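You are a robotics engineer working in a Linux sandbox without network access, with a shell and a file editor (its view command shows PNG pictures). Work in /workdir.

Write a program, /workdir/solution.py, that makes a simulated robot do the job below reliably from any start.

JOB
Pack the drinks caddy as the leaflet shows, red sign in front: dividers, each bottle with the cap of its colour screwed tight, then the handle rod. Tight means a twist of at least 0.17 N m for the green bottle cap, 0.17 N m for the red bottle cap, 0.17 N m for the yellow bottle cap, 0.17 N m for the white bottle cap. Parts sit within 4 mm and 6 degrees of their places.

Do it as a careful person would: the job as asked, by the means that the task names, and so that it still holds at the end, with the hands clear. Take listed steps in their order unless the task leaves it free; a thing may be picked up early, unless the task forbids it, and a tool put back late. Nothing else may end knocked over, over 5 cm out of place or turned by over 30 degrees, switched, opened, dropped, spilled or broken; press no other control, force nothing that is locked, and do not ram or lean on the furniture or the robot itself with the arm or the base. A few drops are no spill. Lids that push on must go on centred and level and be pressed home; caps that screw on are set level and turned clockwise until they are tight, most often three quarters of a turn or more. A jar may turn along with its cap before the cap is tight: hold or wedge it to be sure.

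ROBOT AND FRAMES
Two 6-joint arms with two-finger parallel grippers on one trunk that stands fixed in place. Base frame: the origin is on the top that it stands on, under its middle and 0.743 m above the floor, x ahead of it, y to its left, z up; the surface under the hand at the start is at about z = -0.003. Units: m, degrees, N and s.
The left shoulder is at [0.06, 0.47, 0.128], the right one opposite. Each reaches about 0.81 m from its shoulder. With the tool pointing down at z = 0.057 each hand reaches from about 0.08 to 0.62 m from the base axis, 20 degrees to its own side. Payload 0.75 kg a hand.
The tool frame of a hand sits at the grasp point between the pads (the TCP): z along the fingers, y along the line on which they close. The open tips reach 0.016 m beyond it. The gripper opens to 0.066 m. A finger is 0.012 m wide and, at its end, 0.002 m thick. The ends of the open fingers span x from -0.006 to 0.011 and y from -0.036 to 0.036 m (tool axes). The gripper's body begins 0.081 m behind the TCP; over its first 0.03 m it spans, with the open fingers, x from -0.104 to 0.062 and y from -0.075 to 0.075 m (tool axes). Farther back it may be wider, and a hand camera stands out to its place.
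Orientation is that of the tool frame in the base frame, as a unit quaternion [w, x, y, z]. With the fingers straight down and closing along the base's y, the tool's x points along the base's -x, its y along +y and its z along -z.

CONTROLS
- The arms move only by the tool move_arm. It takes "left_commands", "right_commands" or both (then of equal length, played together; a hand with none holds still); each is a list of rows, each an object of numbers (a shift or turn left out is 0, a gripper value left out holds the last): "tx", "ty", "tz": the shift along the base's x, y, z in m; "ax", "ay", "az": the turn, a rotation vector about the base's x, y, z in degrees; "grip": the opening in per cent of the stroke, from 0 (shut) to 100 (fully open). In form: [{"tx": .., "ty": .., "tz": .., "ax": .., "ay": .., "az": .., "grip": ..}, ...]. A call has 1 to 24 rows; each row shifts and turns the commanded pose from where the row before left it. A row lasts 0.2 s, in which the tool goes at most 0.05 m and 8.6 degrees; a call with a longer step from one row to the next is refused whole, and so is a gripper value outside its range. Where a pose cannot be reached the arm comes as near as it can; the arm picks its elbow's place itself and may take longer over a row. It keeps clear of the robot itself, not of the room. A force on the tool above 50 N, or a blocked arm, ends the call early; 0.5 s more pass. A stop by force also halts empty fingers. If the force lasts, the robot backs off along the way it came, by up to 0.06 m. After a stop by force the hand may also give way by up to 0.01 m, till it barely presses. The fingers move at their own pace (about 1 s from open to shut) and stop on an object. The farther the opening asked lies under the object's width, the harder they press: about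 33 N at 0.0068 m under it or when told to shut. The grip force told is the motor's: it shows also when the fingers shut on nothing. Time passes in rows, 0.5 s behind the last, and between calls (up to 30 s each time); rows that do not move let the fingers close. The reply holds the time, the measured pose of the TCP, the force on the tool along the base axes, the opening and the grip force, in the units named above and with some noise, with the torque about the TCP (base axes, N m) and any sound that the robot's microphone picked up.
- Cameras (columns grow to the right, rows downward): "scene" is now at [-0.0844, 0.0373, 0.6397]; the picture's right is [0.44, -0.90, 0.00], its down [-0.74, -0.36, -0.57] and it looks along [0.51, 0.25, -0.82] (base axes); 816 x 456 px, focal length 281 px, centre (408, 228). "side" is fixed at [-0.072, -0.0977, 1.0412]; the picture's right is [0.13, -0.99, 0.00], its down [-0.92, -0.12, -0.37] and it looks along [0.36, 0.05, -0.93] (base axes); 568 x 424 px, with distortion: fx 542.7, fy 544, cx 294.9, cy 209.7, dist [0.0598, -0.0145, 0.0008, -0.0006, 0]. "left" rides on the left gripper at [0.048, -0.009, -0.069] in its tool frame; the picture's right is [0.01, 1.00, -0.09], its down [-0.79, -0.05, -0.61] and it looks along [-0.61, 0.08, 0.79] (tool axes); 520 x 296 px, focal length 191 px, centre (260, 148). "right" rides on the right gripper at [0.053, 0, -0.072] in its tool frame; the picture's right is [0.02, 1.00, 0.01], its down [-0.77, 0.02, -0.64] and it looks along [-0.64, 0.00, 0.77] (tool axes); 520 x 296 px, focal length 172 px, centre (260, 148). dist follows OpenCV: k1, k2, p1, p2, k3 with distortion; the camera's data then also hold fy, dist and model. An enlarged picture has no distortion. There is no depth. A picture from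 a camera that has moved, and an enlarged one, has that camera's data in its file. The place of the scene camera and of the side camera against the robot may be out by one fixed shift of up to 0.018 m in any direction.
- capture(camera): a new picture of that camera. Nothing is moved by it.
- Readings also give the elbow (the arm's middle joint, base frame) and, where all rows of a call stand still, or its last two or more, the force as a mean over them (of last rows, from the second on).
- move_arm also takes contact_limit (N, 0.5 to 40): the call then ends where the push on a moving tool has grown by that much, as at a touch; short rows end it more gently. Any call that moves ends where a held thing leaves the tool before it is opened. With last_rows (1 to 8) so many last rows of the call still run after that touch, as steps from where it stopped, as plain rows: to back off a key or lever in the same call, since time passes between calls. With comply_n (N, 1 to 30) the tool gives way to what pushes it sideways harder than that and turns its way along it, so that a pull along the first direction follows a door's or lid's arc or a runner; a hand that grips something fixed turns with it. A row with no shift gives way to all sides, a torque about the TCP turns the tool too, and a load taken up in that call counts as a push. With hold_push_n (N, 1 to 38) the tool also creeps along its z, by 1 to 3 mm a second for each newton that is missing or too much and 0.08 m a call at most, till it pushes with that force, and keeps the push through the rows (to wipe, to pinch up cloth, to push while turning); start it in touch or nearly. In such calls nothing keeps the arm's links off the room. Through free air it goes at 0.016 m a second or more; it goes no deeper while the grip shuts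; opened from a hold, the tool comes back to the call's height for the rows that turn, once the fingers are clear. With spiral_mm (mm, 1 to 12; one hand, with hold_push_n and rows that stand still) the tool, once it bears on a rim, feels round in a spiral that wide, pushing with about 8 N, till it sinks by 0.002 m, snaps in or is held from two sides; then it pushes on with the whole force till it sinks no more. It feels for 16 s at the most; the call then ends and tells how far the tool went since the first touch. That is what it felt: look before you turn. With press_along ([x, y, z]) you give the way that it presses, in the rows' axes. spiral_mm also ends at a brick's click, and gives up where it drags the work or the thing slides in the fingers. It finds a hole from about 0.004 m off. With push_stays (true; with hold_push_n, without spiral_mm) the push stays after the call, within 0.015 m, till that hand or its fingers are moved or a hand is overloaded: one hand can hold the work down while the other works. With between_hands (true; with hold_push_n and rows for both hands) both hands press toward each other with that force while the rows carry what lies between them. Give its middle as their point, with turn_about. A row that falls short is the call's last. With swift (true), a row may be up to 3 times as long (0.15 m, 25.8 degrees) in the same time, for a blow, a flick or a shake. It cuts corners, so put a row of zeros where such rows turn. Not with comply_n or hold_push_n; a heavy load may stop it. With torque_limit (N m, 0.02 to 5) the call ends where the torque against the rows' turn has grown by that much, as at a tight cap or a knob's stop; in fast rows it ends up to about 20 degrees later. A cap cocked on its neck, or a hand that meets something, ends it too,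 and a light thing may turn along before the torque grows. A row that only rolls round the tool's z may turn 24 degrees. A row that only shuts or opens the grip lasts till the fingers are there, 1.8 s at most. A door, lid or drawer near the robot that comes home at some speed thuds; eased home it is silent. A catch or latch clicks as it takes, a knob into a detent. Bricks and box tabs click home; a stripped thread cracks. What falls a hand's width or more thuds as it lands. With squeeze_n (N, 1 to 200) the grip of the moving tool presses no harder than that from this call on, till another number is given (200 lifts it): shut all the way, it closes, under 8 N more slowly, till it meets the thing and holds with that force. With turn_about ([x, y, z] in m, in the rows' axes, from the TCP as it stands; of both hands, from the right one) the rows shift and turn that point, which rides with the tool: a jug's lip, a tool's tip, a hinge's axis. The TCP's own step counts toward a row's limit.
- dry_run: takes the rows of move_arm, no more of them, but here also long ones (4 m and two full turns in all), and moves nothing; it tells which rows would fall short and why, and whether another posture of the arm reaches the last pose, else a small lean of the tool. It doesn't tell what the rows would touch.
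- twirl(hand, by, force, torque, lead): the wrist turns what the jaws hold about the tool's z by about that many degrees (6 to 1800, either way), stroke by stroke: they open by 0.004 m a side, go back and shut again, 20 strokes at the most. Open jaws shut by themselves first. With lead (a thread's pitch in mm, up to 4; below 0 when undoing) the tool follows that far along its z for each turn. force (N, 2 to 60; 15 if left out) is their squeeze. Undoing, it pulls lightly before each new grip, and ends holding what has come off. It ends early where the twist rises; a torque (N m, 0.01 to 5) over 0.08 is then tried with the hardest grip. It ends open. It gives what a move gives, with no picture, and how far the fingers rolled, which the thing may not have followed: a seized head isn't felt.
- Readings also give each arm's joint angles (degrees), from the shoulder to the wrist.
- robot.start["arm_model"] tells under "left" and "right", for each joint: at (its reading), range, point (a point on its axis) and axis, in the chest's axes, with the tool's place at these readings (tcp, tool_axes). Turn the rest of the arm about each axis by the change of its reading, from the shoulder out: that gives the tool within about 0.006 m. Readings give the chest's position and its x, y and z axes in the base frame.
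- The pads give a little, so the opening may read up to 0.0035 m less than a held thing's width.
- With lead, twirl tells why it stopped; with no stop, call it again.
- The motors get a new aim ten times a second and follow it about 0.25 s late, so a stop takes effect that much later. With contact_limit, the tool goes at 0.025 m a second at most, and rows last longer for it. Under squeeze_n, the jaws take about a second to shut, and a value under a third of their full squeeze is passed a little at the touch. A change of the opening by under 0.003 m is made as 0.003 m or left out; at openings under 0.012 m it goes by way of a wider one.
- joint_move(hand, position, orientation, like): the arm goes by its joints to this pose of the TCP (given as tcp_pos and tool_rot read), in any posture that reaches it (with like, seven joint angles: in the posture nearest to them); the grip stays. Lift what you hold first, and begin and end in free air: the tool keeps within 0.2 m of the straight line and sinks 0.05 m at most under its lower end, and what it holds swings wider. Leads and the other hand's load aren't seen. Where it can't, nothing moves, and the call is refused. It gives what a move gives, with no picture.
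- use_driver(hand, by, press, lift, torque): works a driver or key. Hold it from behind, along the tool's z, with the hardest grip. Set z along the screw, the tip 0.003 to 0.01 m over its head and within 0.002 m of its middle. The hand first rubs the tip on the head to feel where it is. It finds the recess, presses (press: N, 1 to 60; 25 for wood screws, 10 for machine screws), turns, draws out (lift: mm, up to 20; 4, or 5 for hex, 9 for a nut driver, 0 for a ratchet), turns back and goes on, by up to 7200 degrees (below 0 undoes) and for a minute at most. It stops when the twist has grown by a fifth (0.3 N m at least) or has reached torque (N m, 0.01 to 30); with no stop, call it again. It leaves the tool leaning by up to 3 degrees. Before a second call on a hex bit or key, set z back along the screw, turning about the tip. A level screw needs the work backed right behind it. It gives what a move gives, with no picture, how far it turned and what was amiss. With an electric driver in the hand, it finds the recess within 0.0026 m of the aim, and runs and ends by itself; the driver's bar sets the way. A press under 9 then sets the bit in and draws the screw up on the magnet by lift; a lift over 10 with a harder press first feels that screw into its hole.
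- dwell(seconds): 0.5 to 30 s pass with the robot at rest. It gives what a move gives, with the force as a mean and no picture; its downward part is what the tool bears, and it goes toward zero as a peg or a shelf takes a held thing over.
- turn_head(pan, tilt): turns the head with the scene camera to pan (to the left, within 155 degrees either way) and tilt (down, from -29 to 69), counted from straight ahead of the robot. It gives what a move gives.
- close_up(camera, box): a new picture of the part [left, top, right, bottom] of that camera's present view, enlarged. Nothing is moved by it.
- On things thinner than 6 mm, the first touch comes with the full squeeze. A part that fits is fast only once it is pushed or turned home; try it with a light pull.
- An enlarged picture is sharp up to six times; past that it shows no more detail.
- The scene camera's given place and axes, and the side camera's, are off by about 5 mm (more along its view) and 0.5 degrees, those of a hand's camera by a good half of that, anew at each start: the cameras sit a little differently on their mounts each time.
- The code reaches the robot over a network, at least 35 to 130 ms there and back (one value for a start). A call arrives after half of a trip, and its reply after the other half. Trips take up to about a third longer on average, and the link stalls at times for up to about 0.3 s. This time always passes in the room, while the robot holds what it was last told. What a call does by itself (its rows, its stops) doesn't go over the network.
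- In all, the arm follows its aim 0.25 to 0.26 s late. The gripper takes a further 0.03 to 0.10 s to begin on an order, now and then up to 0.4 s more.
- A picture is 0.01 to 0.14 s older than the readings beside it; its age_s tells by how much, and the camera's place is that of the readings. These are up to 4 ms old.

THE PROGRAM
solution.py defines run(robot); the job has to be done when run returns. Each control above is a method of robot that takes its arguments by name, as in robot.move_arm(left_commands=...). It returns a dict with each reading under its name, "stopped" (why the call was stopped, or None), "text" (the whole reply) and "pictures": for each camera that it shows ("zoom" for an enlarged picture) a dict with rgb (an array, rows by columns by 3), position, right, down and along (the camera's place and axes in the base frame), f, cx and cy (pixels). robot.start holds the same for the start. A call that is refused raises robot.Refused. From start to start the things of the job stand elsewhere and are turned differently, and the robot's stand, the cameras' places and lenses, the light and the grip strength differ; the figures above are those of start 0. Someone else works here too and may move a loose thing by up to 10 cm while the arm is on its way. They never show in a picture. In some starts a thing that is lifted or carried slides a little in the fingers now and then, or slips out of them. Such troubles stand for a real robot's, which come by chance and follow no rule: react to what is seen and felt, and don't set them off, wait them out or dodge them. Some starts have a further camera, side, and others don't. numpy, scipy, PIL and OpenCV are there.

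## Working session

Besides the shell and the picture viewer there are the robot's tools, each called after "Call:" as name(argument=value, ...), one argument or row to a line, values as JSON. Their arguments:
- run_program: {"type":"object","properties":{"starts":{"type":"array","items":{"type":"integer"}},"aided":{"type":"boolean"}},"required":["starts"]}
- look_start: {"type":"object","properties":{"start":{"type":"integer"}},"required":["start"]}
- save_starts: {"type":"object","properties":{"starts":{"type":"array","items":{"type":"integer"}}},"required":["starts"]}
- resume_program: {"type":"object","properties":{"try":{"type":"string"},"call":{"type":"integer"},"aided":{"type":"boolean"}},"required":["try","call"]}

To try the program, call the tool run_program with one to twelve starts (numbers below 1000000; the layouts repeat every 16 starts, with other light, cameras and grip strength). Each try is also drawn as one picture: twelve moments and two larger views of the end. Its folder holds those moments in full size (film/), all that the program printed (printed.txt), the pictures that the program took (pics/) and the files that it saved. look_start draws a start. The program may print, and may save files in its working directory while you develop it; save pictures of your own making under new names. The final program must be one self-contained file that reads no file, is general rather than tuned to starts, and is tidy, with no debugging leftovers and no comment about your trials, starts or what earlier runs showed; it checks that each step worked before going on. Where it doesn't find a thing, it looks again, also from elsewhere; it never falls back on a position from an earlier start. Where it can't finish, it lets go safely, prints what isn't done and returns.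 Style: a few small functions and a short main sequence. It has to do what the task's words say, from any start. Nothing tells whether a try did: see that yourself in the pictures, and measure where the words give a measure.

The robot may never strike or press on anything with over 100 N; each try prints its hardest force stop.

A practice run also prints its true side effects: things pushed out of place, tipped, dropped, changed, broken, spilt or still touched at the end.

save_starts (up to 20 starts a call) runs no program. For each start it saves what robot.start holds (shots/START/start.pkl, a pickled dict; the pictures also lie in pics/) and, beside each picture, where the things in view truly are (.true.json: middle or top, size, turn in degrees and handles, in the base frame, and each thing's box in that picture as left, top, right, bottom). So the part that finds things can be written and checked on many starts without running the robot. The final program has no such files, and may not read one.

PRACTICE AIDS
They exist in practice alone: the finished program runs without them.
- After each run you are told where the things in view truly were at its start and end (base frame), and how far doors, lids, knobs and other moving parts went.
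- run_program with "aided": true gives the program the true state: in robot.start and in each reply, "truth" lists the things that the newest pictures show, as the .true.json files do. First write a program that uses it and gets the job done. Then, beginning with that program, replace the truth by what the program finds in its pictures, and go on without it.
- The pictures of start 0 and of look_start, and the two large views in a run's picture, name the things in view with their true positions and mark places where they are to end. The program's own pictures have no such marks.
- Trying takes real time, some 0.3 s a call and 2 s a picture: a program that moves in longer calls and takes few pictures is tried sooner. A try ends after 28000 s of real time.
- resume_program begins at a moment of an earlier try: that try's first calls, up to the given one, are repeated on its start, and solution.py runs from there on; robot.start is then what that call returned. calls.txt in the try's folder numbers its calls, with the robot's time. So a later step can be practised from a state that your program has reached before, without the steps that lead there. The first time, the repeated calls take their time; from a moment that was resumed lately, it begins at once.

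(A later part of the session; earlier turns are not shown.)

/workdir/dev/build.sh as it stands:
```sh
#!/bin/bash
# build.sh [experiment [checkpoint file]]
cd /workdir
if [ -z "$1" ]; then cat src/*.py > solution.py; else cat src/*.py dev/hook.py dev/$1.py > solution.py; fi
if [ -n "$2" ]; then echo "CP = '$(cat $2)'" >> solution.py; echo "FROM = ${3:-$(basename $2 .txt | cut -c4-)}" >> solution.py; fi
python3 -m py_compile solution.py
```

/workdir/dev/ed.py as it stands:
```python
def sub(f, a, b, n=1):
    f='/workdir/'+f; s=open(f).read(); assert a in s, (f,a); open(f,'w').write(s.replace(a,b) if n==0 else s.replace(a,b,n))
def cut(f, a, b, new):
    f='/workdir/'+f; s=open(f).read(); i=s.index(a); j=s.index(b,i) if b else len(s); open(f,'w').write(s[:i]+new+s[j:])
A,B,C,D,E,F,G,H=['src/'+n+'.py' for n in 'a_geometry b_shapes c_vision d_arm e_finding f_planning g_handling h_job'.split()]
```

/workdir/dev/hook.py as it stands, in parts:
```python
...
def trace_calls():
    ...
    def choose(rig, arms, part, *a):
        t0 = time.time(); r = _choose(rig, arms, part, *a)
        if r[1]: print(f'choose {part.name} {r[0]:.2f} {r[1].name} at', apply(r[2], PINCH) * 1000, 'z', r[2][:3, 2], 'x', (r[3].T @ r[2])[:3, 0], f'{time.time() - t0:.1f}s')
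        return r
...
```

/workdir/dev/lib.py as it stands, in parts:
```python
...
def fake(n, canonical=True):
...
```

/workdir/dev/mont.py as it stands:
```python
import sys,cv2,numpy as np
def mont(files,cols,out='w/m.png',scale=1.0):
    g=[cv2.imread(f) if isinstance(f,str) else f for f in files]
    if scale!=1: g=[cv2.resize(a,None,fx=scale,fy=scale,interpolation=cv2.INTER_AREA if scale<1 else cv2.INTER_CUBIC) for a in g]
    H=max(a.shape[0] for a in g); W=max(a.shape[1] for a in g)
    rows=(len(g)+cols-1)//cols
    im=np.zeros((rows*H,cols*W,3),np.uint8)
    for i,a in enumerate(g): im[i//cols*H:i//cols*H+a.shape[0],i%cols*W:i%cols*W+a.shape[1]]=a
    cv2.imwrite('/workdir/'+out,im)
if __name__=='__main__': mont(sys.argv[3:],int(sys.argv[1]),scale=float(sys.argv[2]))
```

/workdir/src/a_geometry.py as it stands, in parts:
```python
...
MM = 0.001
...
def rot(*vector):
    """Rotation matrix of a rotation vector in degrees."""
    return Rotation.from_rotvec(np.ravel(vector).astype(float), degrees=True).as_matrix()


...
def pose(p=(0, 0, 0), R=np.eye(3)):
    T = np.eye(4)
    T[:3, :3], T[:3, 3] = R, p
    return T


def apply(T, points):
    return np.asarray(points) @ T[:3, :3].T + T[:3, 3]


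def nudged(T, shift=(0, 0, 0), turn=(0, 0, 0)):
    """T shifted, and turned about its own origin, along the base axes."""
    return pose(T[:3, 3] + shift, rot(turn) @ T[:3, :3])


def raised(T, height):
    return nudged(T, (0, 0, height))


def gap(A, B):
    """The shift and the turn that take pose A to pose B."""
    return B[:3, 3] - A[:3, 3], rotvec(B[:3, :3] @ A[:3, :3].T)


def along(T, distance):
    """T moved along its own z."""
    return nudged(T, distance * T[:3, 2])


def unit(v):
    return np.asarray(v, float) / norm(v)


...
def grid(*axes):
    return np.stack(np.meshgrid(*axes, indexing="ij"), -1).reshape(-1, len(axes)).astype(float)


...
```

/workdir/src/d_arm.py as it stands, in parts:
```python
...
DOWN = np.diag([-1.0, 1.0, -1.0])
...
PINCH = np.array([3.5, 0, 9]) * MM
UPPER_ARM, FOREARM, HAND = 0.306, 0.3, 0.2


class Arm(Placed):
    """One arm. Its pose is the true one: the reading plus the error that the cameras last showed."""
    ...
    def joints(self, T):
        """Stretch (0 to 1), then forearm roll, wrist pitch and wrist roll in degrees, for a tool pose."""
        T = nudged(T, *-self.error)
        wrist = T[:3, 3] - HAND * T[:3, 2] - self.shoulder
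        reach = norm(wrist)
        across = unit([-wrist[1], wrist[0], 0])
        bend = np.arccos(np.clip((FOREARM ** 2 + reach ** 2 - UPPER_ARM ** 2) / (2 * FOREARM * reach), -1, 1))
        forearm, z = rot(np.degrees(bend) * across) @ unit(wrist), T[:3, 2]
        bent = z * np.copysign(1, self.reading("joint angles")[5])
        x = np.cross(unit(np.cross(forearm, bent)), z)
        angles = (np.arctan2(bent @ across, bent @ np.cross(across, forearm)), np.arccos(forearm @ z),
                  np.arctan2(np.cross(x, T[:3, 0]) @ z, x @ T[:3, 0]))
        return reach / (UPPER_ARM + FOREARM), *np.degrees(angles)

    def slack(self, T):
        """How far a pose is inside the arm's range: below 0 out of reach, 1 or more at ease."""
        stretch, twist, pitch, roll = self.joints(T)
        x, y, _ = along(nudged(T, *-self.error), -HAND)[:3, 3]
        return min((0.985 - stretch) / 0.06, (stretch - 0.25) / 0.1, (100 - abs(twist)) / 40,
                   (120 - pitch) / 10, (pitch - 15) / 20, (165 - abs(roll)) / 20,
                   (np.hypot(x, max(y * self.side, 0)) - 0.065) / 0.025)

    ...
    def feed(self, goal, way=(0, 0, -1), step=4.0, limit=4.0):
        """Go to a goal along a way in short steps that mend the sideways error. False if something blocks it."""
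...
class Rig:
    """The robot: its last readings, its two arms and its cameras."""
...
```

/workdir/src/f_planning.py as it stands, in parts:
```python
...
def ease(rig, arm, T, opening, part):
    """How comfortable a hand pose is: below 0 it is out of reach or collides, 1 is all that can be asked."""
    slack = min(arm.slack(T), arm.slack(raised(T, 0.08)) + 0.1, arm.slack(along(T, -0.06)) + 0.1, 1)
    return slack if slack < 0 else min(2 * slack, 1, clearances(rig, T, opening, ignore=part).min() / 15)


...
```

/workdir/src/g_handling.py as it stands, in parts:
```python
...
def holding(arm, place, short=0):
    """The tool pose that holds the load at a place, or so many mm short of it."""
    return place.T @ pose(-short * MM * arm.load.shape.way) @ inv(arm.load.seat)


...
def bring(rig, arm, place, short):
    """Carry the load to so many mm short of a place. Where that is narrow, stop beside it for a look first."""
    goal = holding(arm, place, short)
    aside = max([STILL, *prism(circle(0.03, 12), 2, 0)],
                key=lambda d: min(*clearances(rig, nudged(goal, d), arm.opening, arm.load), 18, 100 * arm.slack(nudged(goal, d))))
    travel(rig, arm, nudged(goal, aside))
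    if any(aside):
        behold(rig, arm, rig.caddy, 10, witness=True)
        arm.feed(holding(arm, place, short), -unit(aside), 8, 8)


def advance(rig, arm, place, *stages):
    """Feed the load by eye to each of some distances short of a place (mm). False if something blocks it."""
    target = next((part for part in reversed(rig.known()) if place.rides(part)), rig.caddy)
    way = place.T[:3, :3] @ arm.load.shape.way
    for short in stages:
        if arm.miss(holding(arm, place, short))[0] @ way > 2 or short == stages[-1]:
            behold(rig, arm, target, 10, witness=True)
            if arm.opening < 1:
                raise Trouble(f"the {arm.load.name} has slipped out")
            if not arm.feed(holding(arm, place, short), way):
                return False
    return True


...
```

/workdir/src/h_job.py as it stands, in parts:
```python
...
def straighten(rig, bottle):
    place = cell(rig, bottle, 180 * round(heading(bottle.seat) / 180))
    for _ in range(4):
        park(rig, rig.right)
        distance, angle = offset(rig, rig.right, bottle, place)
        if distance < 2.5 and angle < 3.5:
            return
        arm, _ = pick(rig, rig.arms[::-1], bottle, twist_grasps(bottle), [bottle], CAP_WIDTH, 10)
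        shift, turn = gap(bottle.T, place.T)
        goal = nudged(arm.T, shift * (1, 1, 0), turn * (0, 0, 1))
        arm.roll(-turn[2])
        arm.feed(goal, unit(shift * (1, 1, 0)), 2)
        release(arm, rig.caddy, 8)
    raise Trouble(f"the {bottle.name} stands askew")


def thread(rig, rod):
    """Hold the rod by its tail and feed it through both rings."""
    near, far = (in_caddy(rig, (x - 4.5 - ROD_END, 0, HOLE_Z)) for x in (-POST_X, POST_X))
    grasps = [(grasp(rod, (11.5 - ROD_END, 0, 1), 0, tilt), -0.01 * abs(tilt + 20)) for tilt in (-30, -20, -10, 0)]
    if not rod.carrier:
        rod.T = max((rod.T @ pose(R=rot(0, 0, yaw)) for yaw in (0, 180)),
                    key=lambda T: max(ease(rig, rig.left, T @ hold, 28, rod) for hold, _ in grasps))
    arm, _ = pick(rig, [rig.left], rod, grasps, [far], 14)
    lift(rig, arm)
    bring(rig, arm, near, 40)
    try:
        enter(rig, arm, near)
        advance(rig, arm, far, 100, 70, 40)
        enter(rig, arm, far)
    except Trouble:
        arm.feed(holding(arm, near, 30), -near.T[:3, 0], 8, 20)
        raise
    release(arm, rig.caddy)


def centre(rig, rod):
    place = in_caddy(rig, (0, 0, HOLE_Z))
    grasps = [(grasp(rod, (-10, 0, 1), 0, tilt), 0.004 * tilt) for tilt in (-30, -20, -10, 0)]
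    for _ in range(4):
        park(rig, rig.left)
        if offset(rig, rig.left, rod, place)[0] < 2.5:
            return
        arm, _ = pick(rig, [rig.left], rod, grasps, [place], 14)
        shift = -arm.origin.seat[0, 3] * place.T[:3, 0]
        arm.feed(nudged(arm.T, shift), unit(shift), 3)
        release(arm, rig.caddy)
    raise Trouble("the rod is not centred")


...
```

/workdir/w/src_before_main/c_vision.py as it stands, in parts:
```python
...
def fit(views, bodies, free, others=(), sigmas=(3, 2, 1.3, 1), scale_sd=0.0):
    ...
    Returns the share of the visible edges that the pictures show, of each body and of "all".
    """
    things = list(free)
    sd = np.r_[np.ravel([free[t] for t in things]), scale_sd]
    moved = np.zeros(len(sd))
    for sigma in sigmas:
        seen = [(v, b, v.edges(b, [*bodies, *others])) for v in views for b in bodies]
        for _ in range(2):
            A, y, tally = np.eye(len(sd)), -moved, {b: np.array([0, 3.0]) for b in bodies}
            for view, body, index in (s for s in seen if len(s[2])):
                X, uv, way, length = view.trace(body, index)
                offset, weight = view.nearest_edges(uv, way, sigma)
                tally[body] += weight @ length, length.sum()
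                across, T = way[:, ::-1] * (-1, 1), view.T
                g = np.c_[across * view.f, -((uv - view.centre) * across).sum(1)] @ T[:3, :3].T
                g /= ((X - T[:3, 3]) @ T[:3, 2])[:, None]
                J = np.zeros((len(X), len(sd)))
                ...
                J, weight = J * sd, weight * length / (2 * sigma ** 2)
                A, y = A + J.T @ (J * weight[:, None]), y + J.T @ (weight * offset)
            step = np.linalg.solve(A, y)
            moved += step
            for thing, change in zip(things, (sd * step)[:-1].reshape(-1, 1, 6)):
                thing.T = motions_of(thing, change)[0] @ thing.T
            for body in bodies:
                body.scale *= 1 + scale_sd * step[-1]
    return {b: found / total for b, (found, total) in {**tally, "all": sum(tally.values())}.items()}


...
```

```bash
cd /workdir; python3 dev/brief.py runs/026_start4/log.txt | sed 's/r2.5://g' 
```

```text
chl1.21 v1:.68 chl1.21 v2:.63 g31.8 chr0.49 v4:.83 chr0.58 v6:.72 r10:.13 r10:.13 r10:.16 .18 .25 .26 .23 r10:.23 .35 r0:.28 r0:.32 r0:.30 .36 r0:.34 r0:.30 r0:.31 .35 r0:.32 r0:.33 r0:.33 v8:.77 v10:.68 DONE est [-29.7 -23.6 117.4 -2.7] true [-29.4 -25.4 118. -65. ] tilt 0 371s |12 935
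 chl1.21 v11:.69 chl1.21 v12:.65 g31.8 chr0.47 v14:.80 chr0.61 v16:.75 r10:.12 r10:.18 r10:.23 .24 .28 .24 .33 r0:.35 r0:.36 r0:.33 v18:.70 v20:.67 DONE est [ 30.5 -24.7 116.1 1.9] true [ 30.5 -24.5 118. -85. ] tilt 0 335s |13 1129
 chl1.21 v21:.68 chl1.21 v22:.66 g31.8 chr0.83 v24:.83 chr0.86 v26:.85 r10:.16 .18 .18 .28 .27 .26 .33 r0:.29 r0:.27 r0:.32 .32 r0:.29 r0:.28 r0:.26 .35 r0:.29 r0:.29 r0:.29 r10:.55 r0:.47 r0:.47 r0:.43 v28:.71 v30:.70 DONE est [-26.0 23.0 117.5 0.6] true [-26.5 24.4 118. -83. ] tilt 0 393s |14 1343
 chl1.21 v31:.68 chl1.21 v32:.67 g31.8 chr0.79 v34:.54 chr0.65 v36:.44 <#1469 caddy -1 -4 0 -1 0> r10:.18 .23 .20 .26 .26 r10:.25 .44 r0:.45 r0:.41 r0:.44 v38:.73 v40:.62 DONE est [ 28.2 25.1 117.3 4.9] true [ 28.4 25.5 118. 14. ] tilt 0 316s |15 1542
 v42:.76 DONE est [-29.2 -24.5 65.3 -1.1] true [-30.4 -23.4 65. -1. ] tilt 0 9s |16 1549
 v44:.77 DONE est [ 29.1 -25.4 65.6 0.1] true [ 29.5 -25.5 65. 0. ] tilt 0 3s |17 1551
 v46:.69 chr0.68 v48:.78 chr0.67 v50:.80 g33.7 BLOCK(0.0,F9.7) v52:.66 chr0.68 v54:.77 chr0.70 v56:.79 g34.0 BLOCK(-0.0,F9.0) v58:.67 chr0.66 v60:.76 chr0.66 v62:.76 g33.7 BLOCK(0.0,F7.8) v64:.66 chr0.60 v66:.78 chr0.64 v68:.79 g34.0 BLOCK(-0.1,F6.8) <Trouble: the yellow bottle stands askew.> <#1666 v69 caddy [183 -38 7] -89 moved [ 0 -1 -0] [-0 -0 -0] ([0.179, -0.048, 0.087], -89.0)> v71:.67 DONE est [-27.6 24.4 64.4 0.5] true [-28.5 24.5 65. -1. ] tilt 0 142s |18 1668
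 v73:.64 DONE est [28.1 25.3 65.3 0.6] true [28.4 25.5 65. -2. ] tilt 0 3s |19 1670
 chl0.98 v74:.88 ALL0.54 chl0.80 v75:.89 BLOCK(-31.4,F2.1) <Trouble: the fingers do not get round the rod.> <#1715 v76 caddy [183 -38 7] -88 moved [ 0 0 -0] [ 0 -0 0 ] ([0.179, -0.048, 0.087], -89.0)> chl0.98 v77:.89 ALL0.54 chl1.13 v78:.87 ALL0.57 BLOCK(-33.1,F3.6) <Trouble: the fingers do not get round the rod.> <#1759 v79 caddy [183 -38 7] -88 moved [0 0 0] [ 0 -0 0] ([0.179, -0.048, 0.087], -89.0)> chl1.00 v80:.88 ALL0.54 chl1.04 v81:.88 ALL0.57 BLOCK(-26.1,F3.0) <Trouble: the fingers do not get round the rod.> <#1802 v82 caddy [183 -38 7] -88 moved [ 0 -0 -0] [-0 0 -0] ([0.179, -0.048, 0.087], -89.0)> chl1.00 v83:.89 ALL0.54 chl0.98 v84:.89 ALL0.58 BLOCK(-33.3,F2.1) <Trouble: the fingers do not get round the rod.> <#1845 v85 caddy [183 -38 7] -88 moved [-0 0 0] [ 0 -0 0] ([0.179, -0.048, 0.087], -89.0)> chl0.98 v86:.89 ALL0.54 chl1.03 v87:.89 BLOCK(-25.7,F4.6) <Trouble: the fingers 
<run_path>.Trouble: giving up on the rod
```

```bash
cd /workdir && grep -A3 "choose rod" runs/026_start4/log.txt | sed -n 1,5p | cut -c1-420; python3 dev/mont.py 2 0.7 runs/026_start4/v074_rod.jpg runs/026_start4/v002_caddy.jpg runs/026_start4/v005_*.jpg runs/026_start4/v006_*.jpg; ls runs/026_start4/film
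```

```text
choose rod 0.98 left at [-66.71   0.     0.93] z [ 0.17  0.   -0.98] x [-0.02  0.99 -0.16] 0.0s
#1674 v74 look left rod 0.88 ALL0.54  corr [ 0.97 -9.9   5.21] [-0.31  0.89  0.11] 1s
choose rod 0.80 left at [-66.71   0.     0.93] z [ 0.17  0.   -0.98] x [-0.02  0.99 -0.16] 0.0s
#1679 v75 look left rod 0.89  corr [ 0.17  0.99 -0.19] [ 0.11 -0.09  0.21] 1s
   #1709 feed False 1.6,1.0,-39.1 F4.3 | 1.6,1.0,-39.1 F3.5 | 1.6,1.0,-39.1 F3.3 | 1.6,1.0,-39.1 F4.4 | 1.6,1.0,-39.1 F3.9 | 1.6,1.0,-39.1 F3.4 | 1.6,1.0,-39.1 F3.8 | 1.6,1.0,-39.1 F3.4 | 1.6,1.0,-39.1 F3.2 | 1.6,1.0,-39.0 F2.7 | 1.5,0.3,-37.3 F1.4 | 1.3,1.1,-33.4 F2.3 | 1.3,1.1,-33.3 F1.8 | 1.3,1.1,-33.3 F2.9 | 1.3,1.1,-33.3 F2.5 | 1.3,1.1,-33.3 F1.7 | 1.1,1.8,-31.4 F1.9 | 1.1,1.8,-31.4 F1.9 | 1.1,1.8,-31.4 F2.3 | 1
00_758s.png
01_840s.png
02_885s.png
03_981s.png
04_1088s.png
05_1146s.png
06_1271s.png
07_1338s.png
08_1483s.png
09_1645s.png
10_1732s.png
11_1901s.png
```

View /workdir/w/m.png

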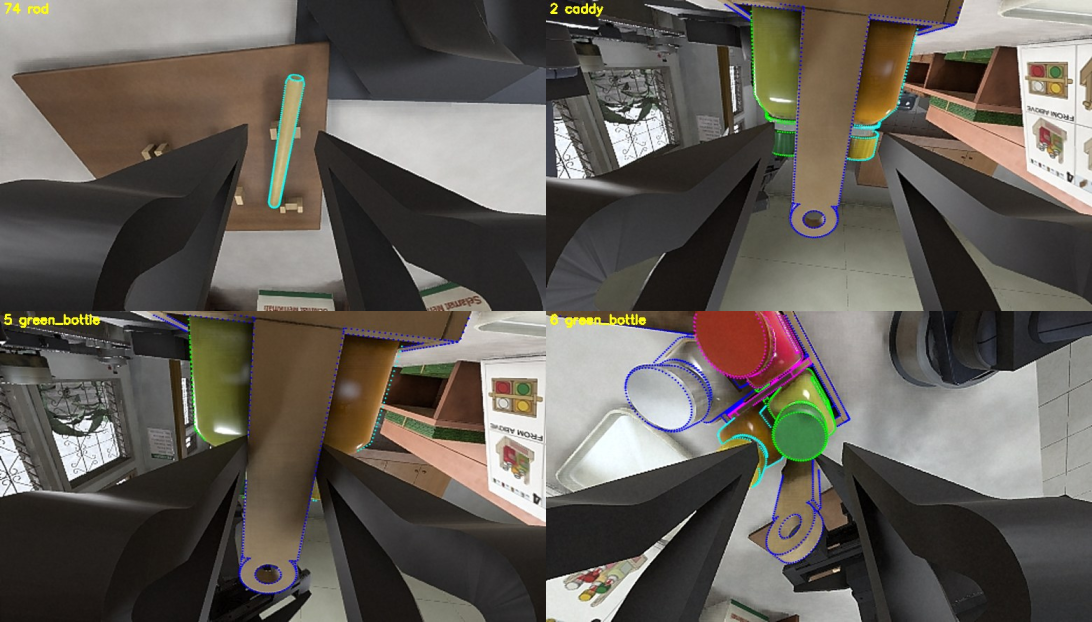

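View /workdir/runs/026_start4/film.png

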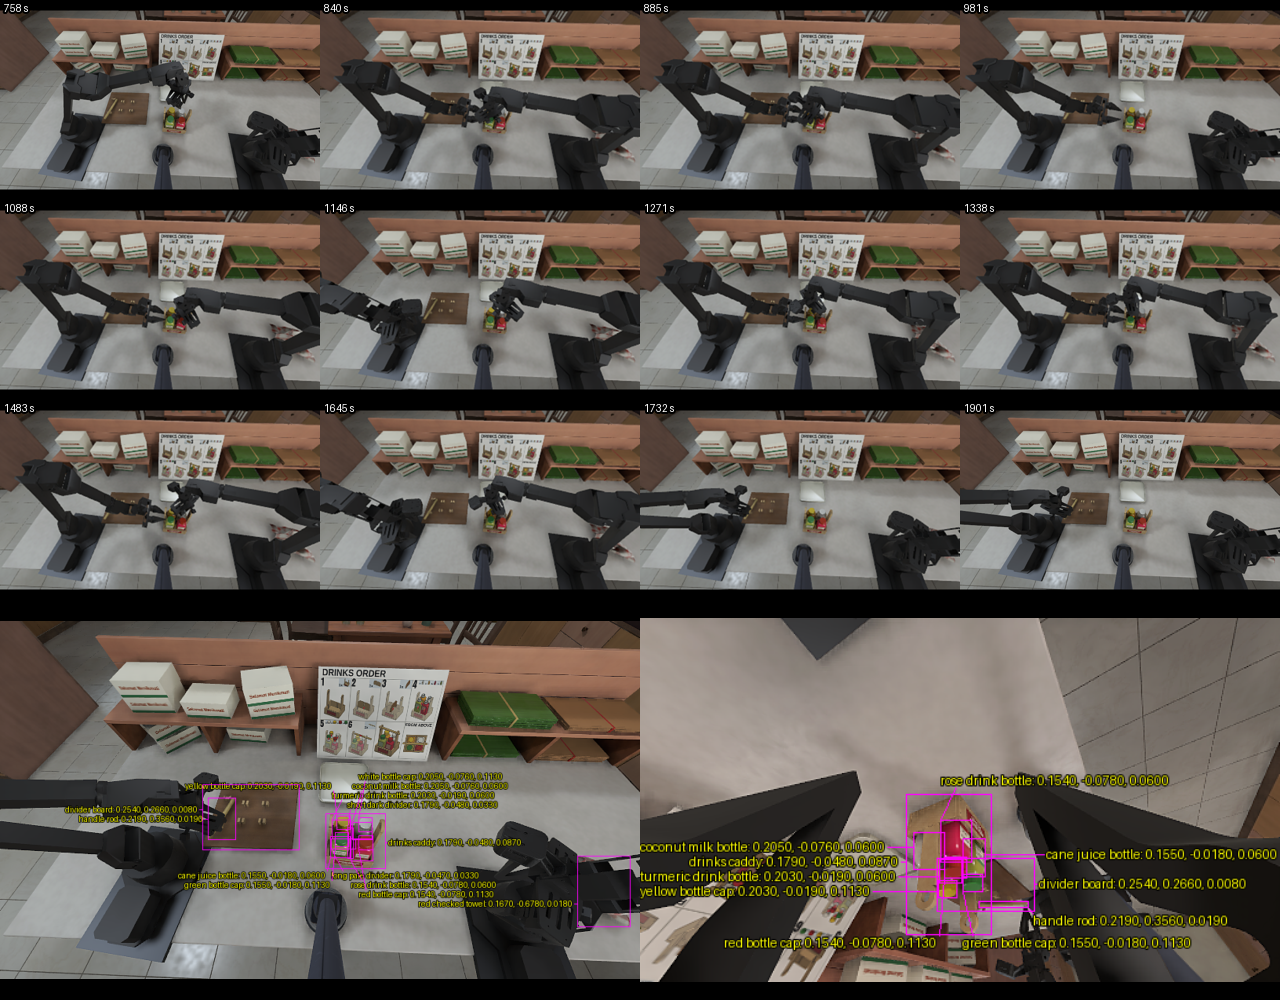

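```bash
cd /workdir && cat > dev/e12.py <<'E'
trace_calls()
def dry(rig,arm,Ts):
    P=[arm.T]+Ts; rows=[dict(zip(("tx","ty","tz","ax","ay","az"),map(float,np.r_[gap(a,b)]))) for a,b in zip(P,P[1:])]
    return rig.robot.dry_run(left_commands=rows)
@guarded
def run(robot):
    rig = Rig(robot); arm=rig.left; n=0
    mid=pose((0.25,0.3,0.15),DOWN)
    for y in (0.30,0.33,0.36):
      for yaw in (0,-90,-170,90):
        for tilt in (-20,0,20):
            out=[]
            for x in (0.10,0.12,0.14,0.16,0.18,0.20,0.22,0.24,0.27):
                T=pose((x,y,0.025),rot(0,0,yaw)@rot(0,tilt,0)@DOWN)@pose(-PINCH)
                r=dry(rig,arm,[nudged(mid,turn=(0,0,yaw)),raised(T,0.06),T]); t=r['text']
                if n<2 and x in(0.14,0.27): print({k:v for k,v in r.items() if k!='pictures'}); n+=1
                out.append('X' if 'short' in t or 'itself' in t else '.')
            print(y,yaw,tilt,''.join(out))
E
dev/build.sh e12
```

```text
(no output)
```

Call:
run_program(
  starts=[4],
  aided=true,
)

```text
start 4: the program ran to its end; ended at 15 s after 324 calls; force stops 0; side effects: none; picture: runs/027_start4/film.png
truly, at the start (base frame, m): drinks caddy middle [0.233, -0.001, 0.087], turned -91.0 degrees; long pale divider middle [0.252, 0.296, 0.036], turned -174.0 degrees; short dark divider middle [0.258, 0.23, 0.036], turned 99.0 degrees; cane juice bottle middle [0.393, -0.082, 0.058], turned 5.0 degrees; rose drink bottle middle [0.454, -0.054, 0.058], turned 38.0 degrees; turmeric drink bottle middle [0.484, 0.011, 0.058], turned -94.0 degrees; coconut milk bottle middle [0.389, 0.022, 0.058], turned -129.0 degrees; handle rod middle [0.221, 0.353, 0.019], turned -6.0 degrees; green bottle cap middle [0.201, 0.137, 0.013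], turned -11.0 degrees; red bottle cap middle [0.33, 0.201, 0.013], turned -7.0 degrees; yellow bottle cap middle [0.29, 0.168, 0.013], turned -68.0 degrees; white bottle cap middle [0.248, 0.151, 0.013], turned 42.0 degrees; divider board middle [0.255, 0.263, 0.008], turned 6.0 degrees; bottle tray middle [0.425, -0.018, 0.002], turned -85.0 degrees; packed snack box middle [0.616, 0.276, 0.228], turned -68.0 degrees; packed snack box middle [0.627, 0.278, 0.17], turned -71.0 degrees
truly, at the end (base frame, m): drinks caddy middle [0.233, -0.001, 0.087], turned -91.0 degrees; long pale divider middle [0.252, 0.296, 0.036], turned -174.0 degrees; short dark divider middle [0.258, 0.23, 0.036], turned 99.0 degrees; cane juice bottle middle [0.393, -0.082, 0.058], turned 5.0 degrees; rose drink bottle middle [0.454, -0.054, 0.058], turned 38.0 degrees; turmeric drink bottle middle [0.484, 0.011, 0.058], turned -94.0 degrees; coconut milk bottle middle [0.389, 0.022, 0.058], turned -129.0 degrees; handle rod middle [0.221, 0.353, 0.019], turned -6.0 degrees; green bottle cap middle [0.201, 0.137, 0.013], turned -11.0 degrees; red bottle cap middle [0.33, 0.201, 0.013], turned -7.0 degrees; yellow bottle cap middle [0.29, 0.168, 0.013], turned -68.0 degrees; white bottle cap middle [0.248, 0.151, 0.013], turned 42.0 degrees; divider board middle [0.255, 0.263, 0.008], turned 6.0 degrees; bottle tray middle [0.425, -0.018, 0.002], turned -85.0 degrees; packed snack box middle [0.616, 0.276, 0.228], turned -68.0 degrees; packed snack box middle [0.627, 0.278, 0.17], turned -71.0 degrees
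```

```bash
cd /workdir && cut -c1-900 runs/027_start4/log.txt | head -2;  tail -n +3 runs/027_start4/log.txt | cut -c1-100 | paste - - -
```

```text
{'stopped': None, 'text': 'every row is in reach', 'every row is in reach': '', 'truth': [{'name': 'drinks caddy', 'centre': [0.233, -0.001, 0.087], 'size': [0.13, 0.108, 0.182], 'yaw': -91.0, 'tilt': 0, 'foot_top_z': [-0.005, 0.178]}, {'name': 'long pale divider', 'centre': [0.252, 0.296, 0.036], 'size': [0.112, 0.005, 0.062], 'yaw': -174.0, 'tilt': 0, 'foot_top_z': [0.005, 0.067]}, {'name': 'short dark divider', 'centre': [0.258, 0.23, 0.036], 'size': [0.093, 0.005, 0.062], 'yaw': 99.0, 'tilt': 0, 'foot_top_z': [0.005, 0.067]}, {'name': 'cane juice bottle', 'centre': [0.393, -0.082, 0.058], 'size': [0.047, 0.037, 0.116], 'yaw': 5.0, 'tilt': 0, 'foot_top_z': [0.0, 0.116]}, {'name': 'rose drink bottle', 'centre': [0.454, -0.054, 0.058], 'size': [0.047, 0.037, 0.116], 'yaw': 38.0, 'tilt': 0, 'foot_top_z': [0.0, 0.116]}, {'name': 'turmeric drink bottle', 'centre': [0.484, 0.011, 0.058], 's
{'stopped': None, 'text': 'every row is in reach', 'every row is in reach': '', 'truth': [{'name': 'drinks caddy', 'centre': [0.233, -0.001, 0.087], 'size': [0.13, 0.108, 0.182], 'yaw': -91.0, 'tilt': 0, 'foot_top_z': [-0.005, 0.178]}, {'name': 'long pale divider', 'centre': [0.252, 0.296, 0.036], 'size': [0.112, 0.005, 0.062], 'yaw': -174.0, 'tilt': 0, 'foot_top_z': [0.005, 0.067]}, {'name': 'short dark divider', 'centre': [0.258, 0.23, 0.036], 'size': [0.093, 0.005, 0.062], 'yaw': 99.0, 'tilt': 0, 'foot_top_z': [0.005, 0.067]}, {'name': 'cane juice bottle', 'centre': [0.393, -0.082, 0.058], 'size': [0.047, 0.037, 0.116], 'yaw': 5.0, 'tilt': 0, 'foot_top_z': [0.0, 0.116]}, {'name': 'rose drink bottle', 'centre': [0.454, -0.054, 0.058], 'size':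 [0.047, 0.037, 0.116], 'yaw': 38.0, 'tilt': 0, 'foot_top_z': [0.0, 0.116]}, {'name': 'turmeric drink bottle', 'centre': [0.484, 0.011, 0.058], 's
0.3 0 -20 X........	0.3 0 0 .........	0.3 0 20 .........
0.3 -90 -20 .........	0.3 -90 0 .........	0.3 -90 20 .........
0.3 -170 -20 .........	0.3 -170 0 .........	0.3 -170 20 .........
0.3 90 -20 .........	0.3 90 0 .........	0.3 90 20 XX.......
0.33 0 -20 XXXXX....	0.33 0 0 XXXX.....	0.33 0 20 XXX......
0.33 -90 -20 XXX......	0.33 -90 0 .........	0.33 -90 20 .........
0.33 -170 -20 XXX......	0.33 -170 0 XXXX.....	0.33 -170 20 XXXXX....
0.33 90 -20 .........	0.33 90 0 .........	0.33 90 20 XXXXX....
0.36 0 -20 XXXXXX...	0.36 0 0 XXXXX....	0.36 0 20 XXXX.....
0.36 -90 -20 XXXXXX...	0.36 -90 0 XXXX.....	0.36 -90 20 X........
0.36 -170 -20 XXXXX....	0.36 -170 0 XXXXX....	0.36 -170 20 XXXXXX...
0.36 90 -20 XX.......	0.36 90 0 XXXXX....	0.36 90 20 XXXXXX...
```

```bash
cd /workdir && python3 - <<'E'
exec(open('/workdir/dev/ed.py').read())
sub(C,"{b: np.array([0, 3.0]) for b in bodies}","{b: np.zeros(2) for b in bodies}")
sub(C,"found / total for","found / (total + 3) for")
sub(D,'''        x, y, _ = along(nudged(T, *-self.error), -HAND)[:3, 3]
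''','''        T = nudged(T, *-self.error)
        x, y, _ = along(T, -HAND)[:3, 3]
        from_base = (apply(T, HAND_CORNERS) - self.shoulder) * (1, -self.side, 1) - BASE_REACH
''')
sub(D,'''(165 - abs(roll)) / 20,
                   (np.hypot(x, max(y * self.side, 0)) - 0.065) / 0.025)''','''(168 - abs(roll)) / 20,
                   (np.hypot(x, max(y * self.side, 0)) - 0.065) / 0.025, from_base.max(1).min() / 0.025)''')
sub(D,"0.306, 0.3, 0.2\n","""0.306, 0.3, 0.2
HAND_CORNERS = np.vstack([grid((-33, 24), (-75, 0, 75), (-81,)), (62, 0, -65), (-108, 0, -111)]) * MM
BASE_REACH = (0.1, 0.08, 0.03)
""")
sub(H,"rod.T @ pose(R=rot(0, 0, yaw)) for yaw in (0, 180)),","rod.T @ pose(R=rot(0, 0, yaw) @ rot(lean - roll, 0, 0)) for lean in (0, -12, 12, -24, 24) for yaw in (0, 180)),")
sub(H,"rod.T @ pose(R=rot(0, 0, yaw) @ rot(lean - roll, 0, 0)) for lean in (0, -12, 12, -24, 24) for yaw in (0, 180)),","rod.T @ pose(R=rot(lean - roll, 0, 0) @ rot(0, 0, yaw)) for lean in (0, -12, 12, -24, 24) for yaw in (0, 180)),")
sub(H,"    if not rod.carrier:\n","    if not rod.carrier:\n        roll = np.degrees(np.arcsin(rod.T[2, 1]))\n")
sub(H,"rod, grasps, [far], 14)","rod, grasps, [far], 14, 14)")
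sub(H,"if distance < 2.5 and angle < 3.5:","if distance < 2.9 and angle < 4:")
sub(H,"unit(shift * (1, 1, 0)), 2)","unit(shift * (1, 1, 0)), 2, 20)")
sub(H,"unit(shift), 3)","unit(shift), 3, 20)")
sub(G,"-unit(aside), 8, 8)","-unit(aside), 8, 15)")
sub(G,"if not arm.feed(holding(arm, place, short), way):","if not arm.feed(holding(arm, place, short), way, limit=4 if way[2] < -0.5 else 14):")
E
dev/build.sh e10; cat > dev/t18.py <<'E'
exec(open('/workdir/dev/lib.py').read())
for n in range(16):
    rig=fake(n); rod=rig.parts['rod']
    for k,p in rig.parts.items(): p.known=k in('rod','caddy')
    def pick(rig,arms,part,grasps,goals,w,spare):
        m,a,h,g=choose(rig,arms,part,grasps,goals,24); T=part.T@h; print(n,rod.T[:3,3],f'{m:.2f} here {ease(rig,a,T,24,rod):.2f}','z',T[:3,2],np.round(a.joints(T),1)); raise KeyError
    try: thread(rig,rod)
    except KeyError: pass
E
python3 dev/t18.py; sed -n 1669,1671p runs/026_start4/calls.txt; dev/build.sh e10 runs/026_start4/cp_19.txt
```

```text
0 [0.35 0.33 0.03] 1.16 here 1.00 z [ 0.34 -0.02 -0.94] [  0.4  23.5  31.8 -56.6]
1 [0.26 0.32 0.03] 1.12 here 0.82 z [-0.34 -0.01 -0.94] [  0.6  -8.5  71.9 159.8]
2 [0.27 0.34 0.02] 0.76 here 1.00 z [ 0.  0. -1.] [  0.4   0.   47.  -37.6]
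3 [0.31 0.32 0.03] 1.16 here 0.95 z [ 0.34 -0.03 -0.94] [  0.3  25.8  36.  -67.9]
4 [0.22 0.35 0.02] 0.75 here 0.56 z [-0.17  0.02 -0.98] [  0.5  -4.   57.5 162.4]
5 [0.26 0.33 0.02] 0.96 here 0.95 z [-0.17  0.   -0.98] [  0.6  -4.8  59.2 158.5]
6 [0.31 0.35 0.02] 1.14 here 0.86 z [ 0.34 -0.01 -0.94] [  0.3  25.6  34.5 -65.6]
7 [0.25 0.36 0.03] 0.90 here 0.69 z [-0.17 -0.   -0.98] [  0.5  -4.2  60.1 161.1]
8 [0.29 0.34 0.03] 1.04 here 1.00 z [ 0.17  0.   -0.98] [  0.3  10.7  42.  -53.2]
9 [0.26 0.34 0.02] 1.13 here 0.90 z [-0.34 -0.05 -0.94] [  0.6  -9.2  68.9 159. ]
10 [0.26 0.32 0.02] 1.05 here 0.74 z [-0.34  0.   -0.94] [  0.6  -8.3  70.7 160.6]
11 [0.28 0.36 0.03] 1.03 here 0.86 z [-0.17 -0.02 -0.98] [  0.6  -4.4  61.5 159.4]
12 [0.22 0.33 0.02] 1.15 here 1.00 z [-0.33 -0.08 -0.94] [  0.5 -12.   65.7 152.9]
13 [0.28 0.32 0.02] 1.01 here 0.89 z [-0.17  0.01 -0.98] [  0.6  -4.4  62.7 159.1]
14 [0.29 0.33 0.02] 0.98 here 0.76 z [-0.17  0.   -0.98] [  0.6  -4.2  62.8 160.4]
15 [0.31 0.29 0.02] 1.16 here 1.00 z [ 0.34 -0.07 -0.94] [  0.3  26.3  32.2 -64.6]
1669 1699.1 s close_up
1670 1699.2 s close_up
1671 1701.8 s move_arm
```

```bash
cd /workdir && sed -n 840,848p runs/026_start4/calls.txt; grep DONE runs/024_start4/log.txt | awk '{printf "%s ", $NF}'; grep CHECK runs/024_start4/log.txt | awk '{printf "%s ", $NF}'; grep -o "^#.* look.* [0-9]*s$" runs/024_start4/log.txt | awk '{s+=$NF} END {print NR, s}'
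```

```text
840 872.8 s move_arm
841 873.5 s move_arm
842 875.3 s move_arm
843 876.3 s move_arm
844 877.2 s move_arm
845 878.0 s move_arm
846 878.8 s move_arm
847 879.5 s move_arm
848 880.2 s move_arm
41s 61s 61s 75s 108s 104s 110s 76s 71s 63s 76s 328s 73.4 123.9 178.6 245.2 344.1 433.6 523.7 584.5 643.2 696.4 757.8 1032.0 114 232
```

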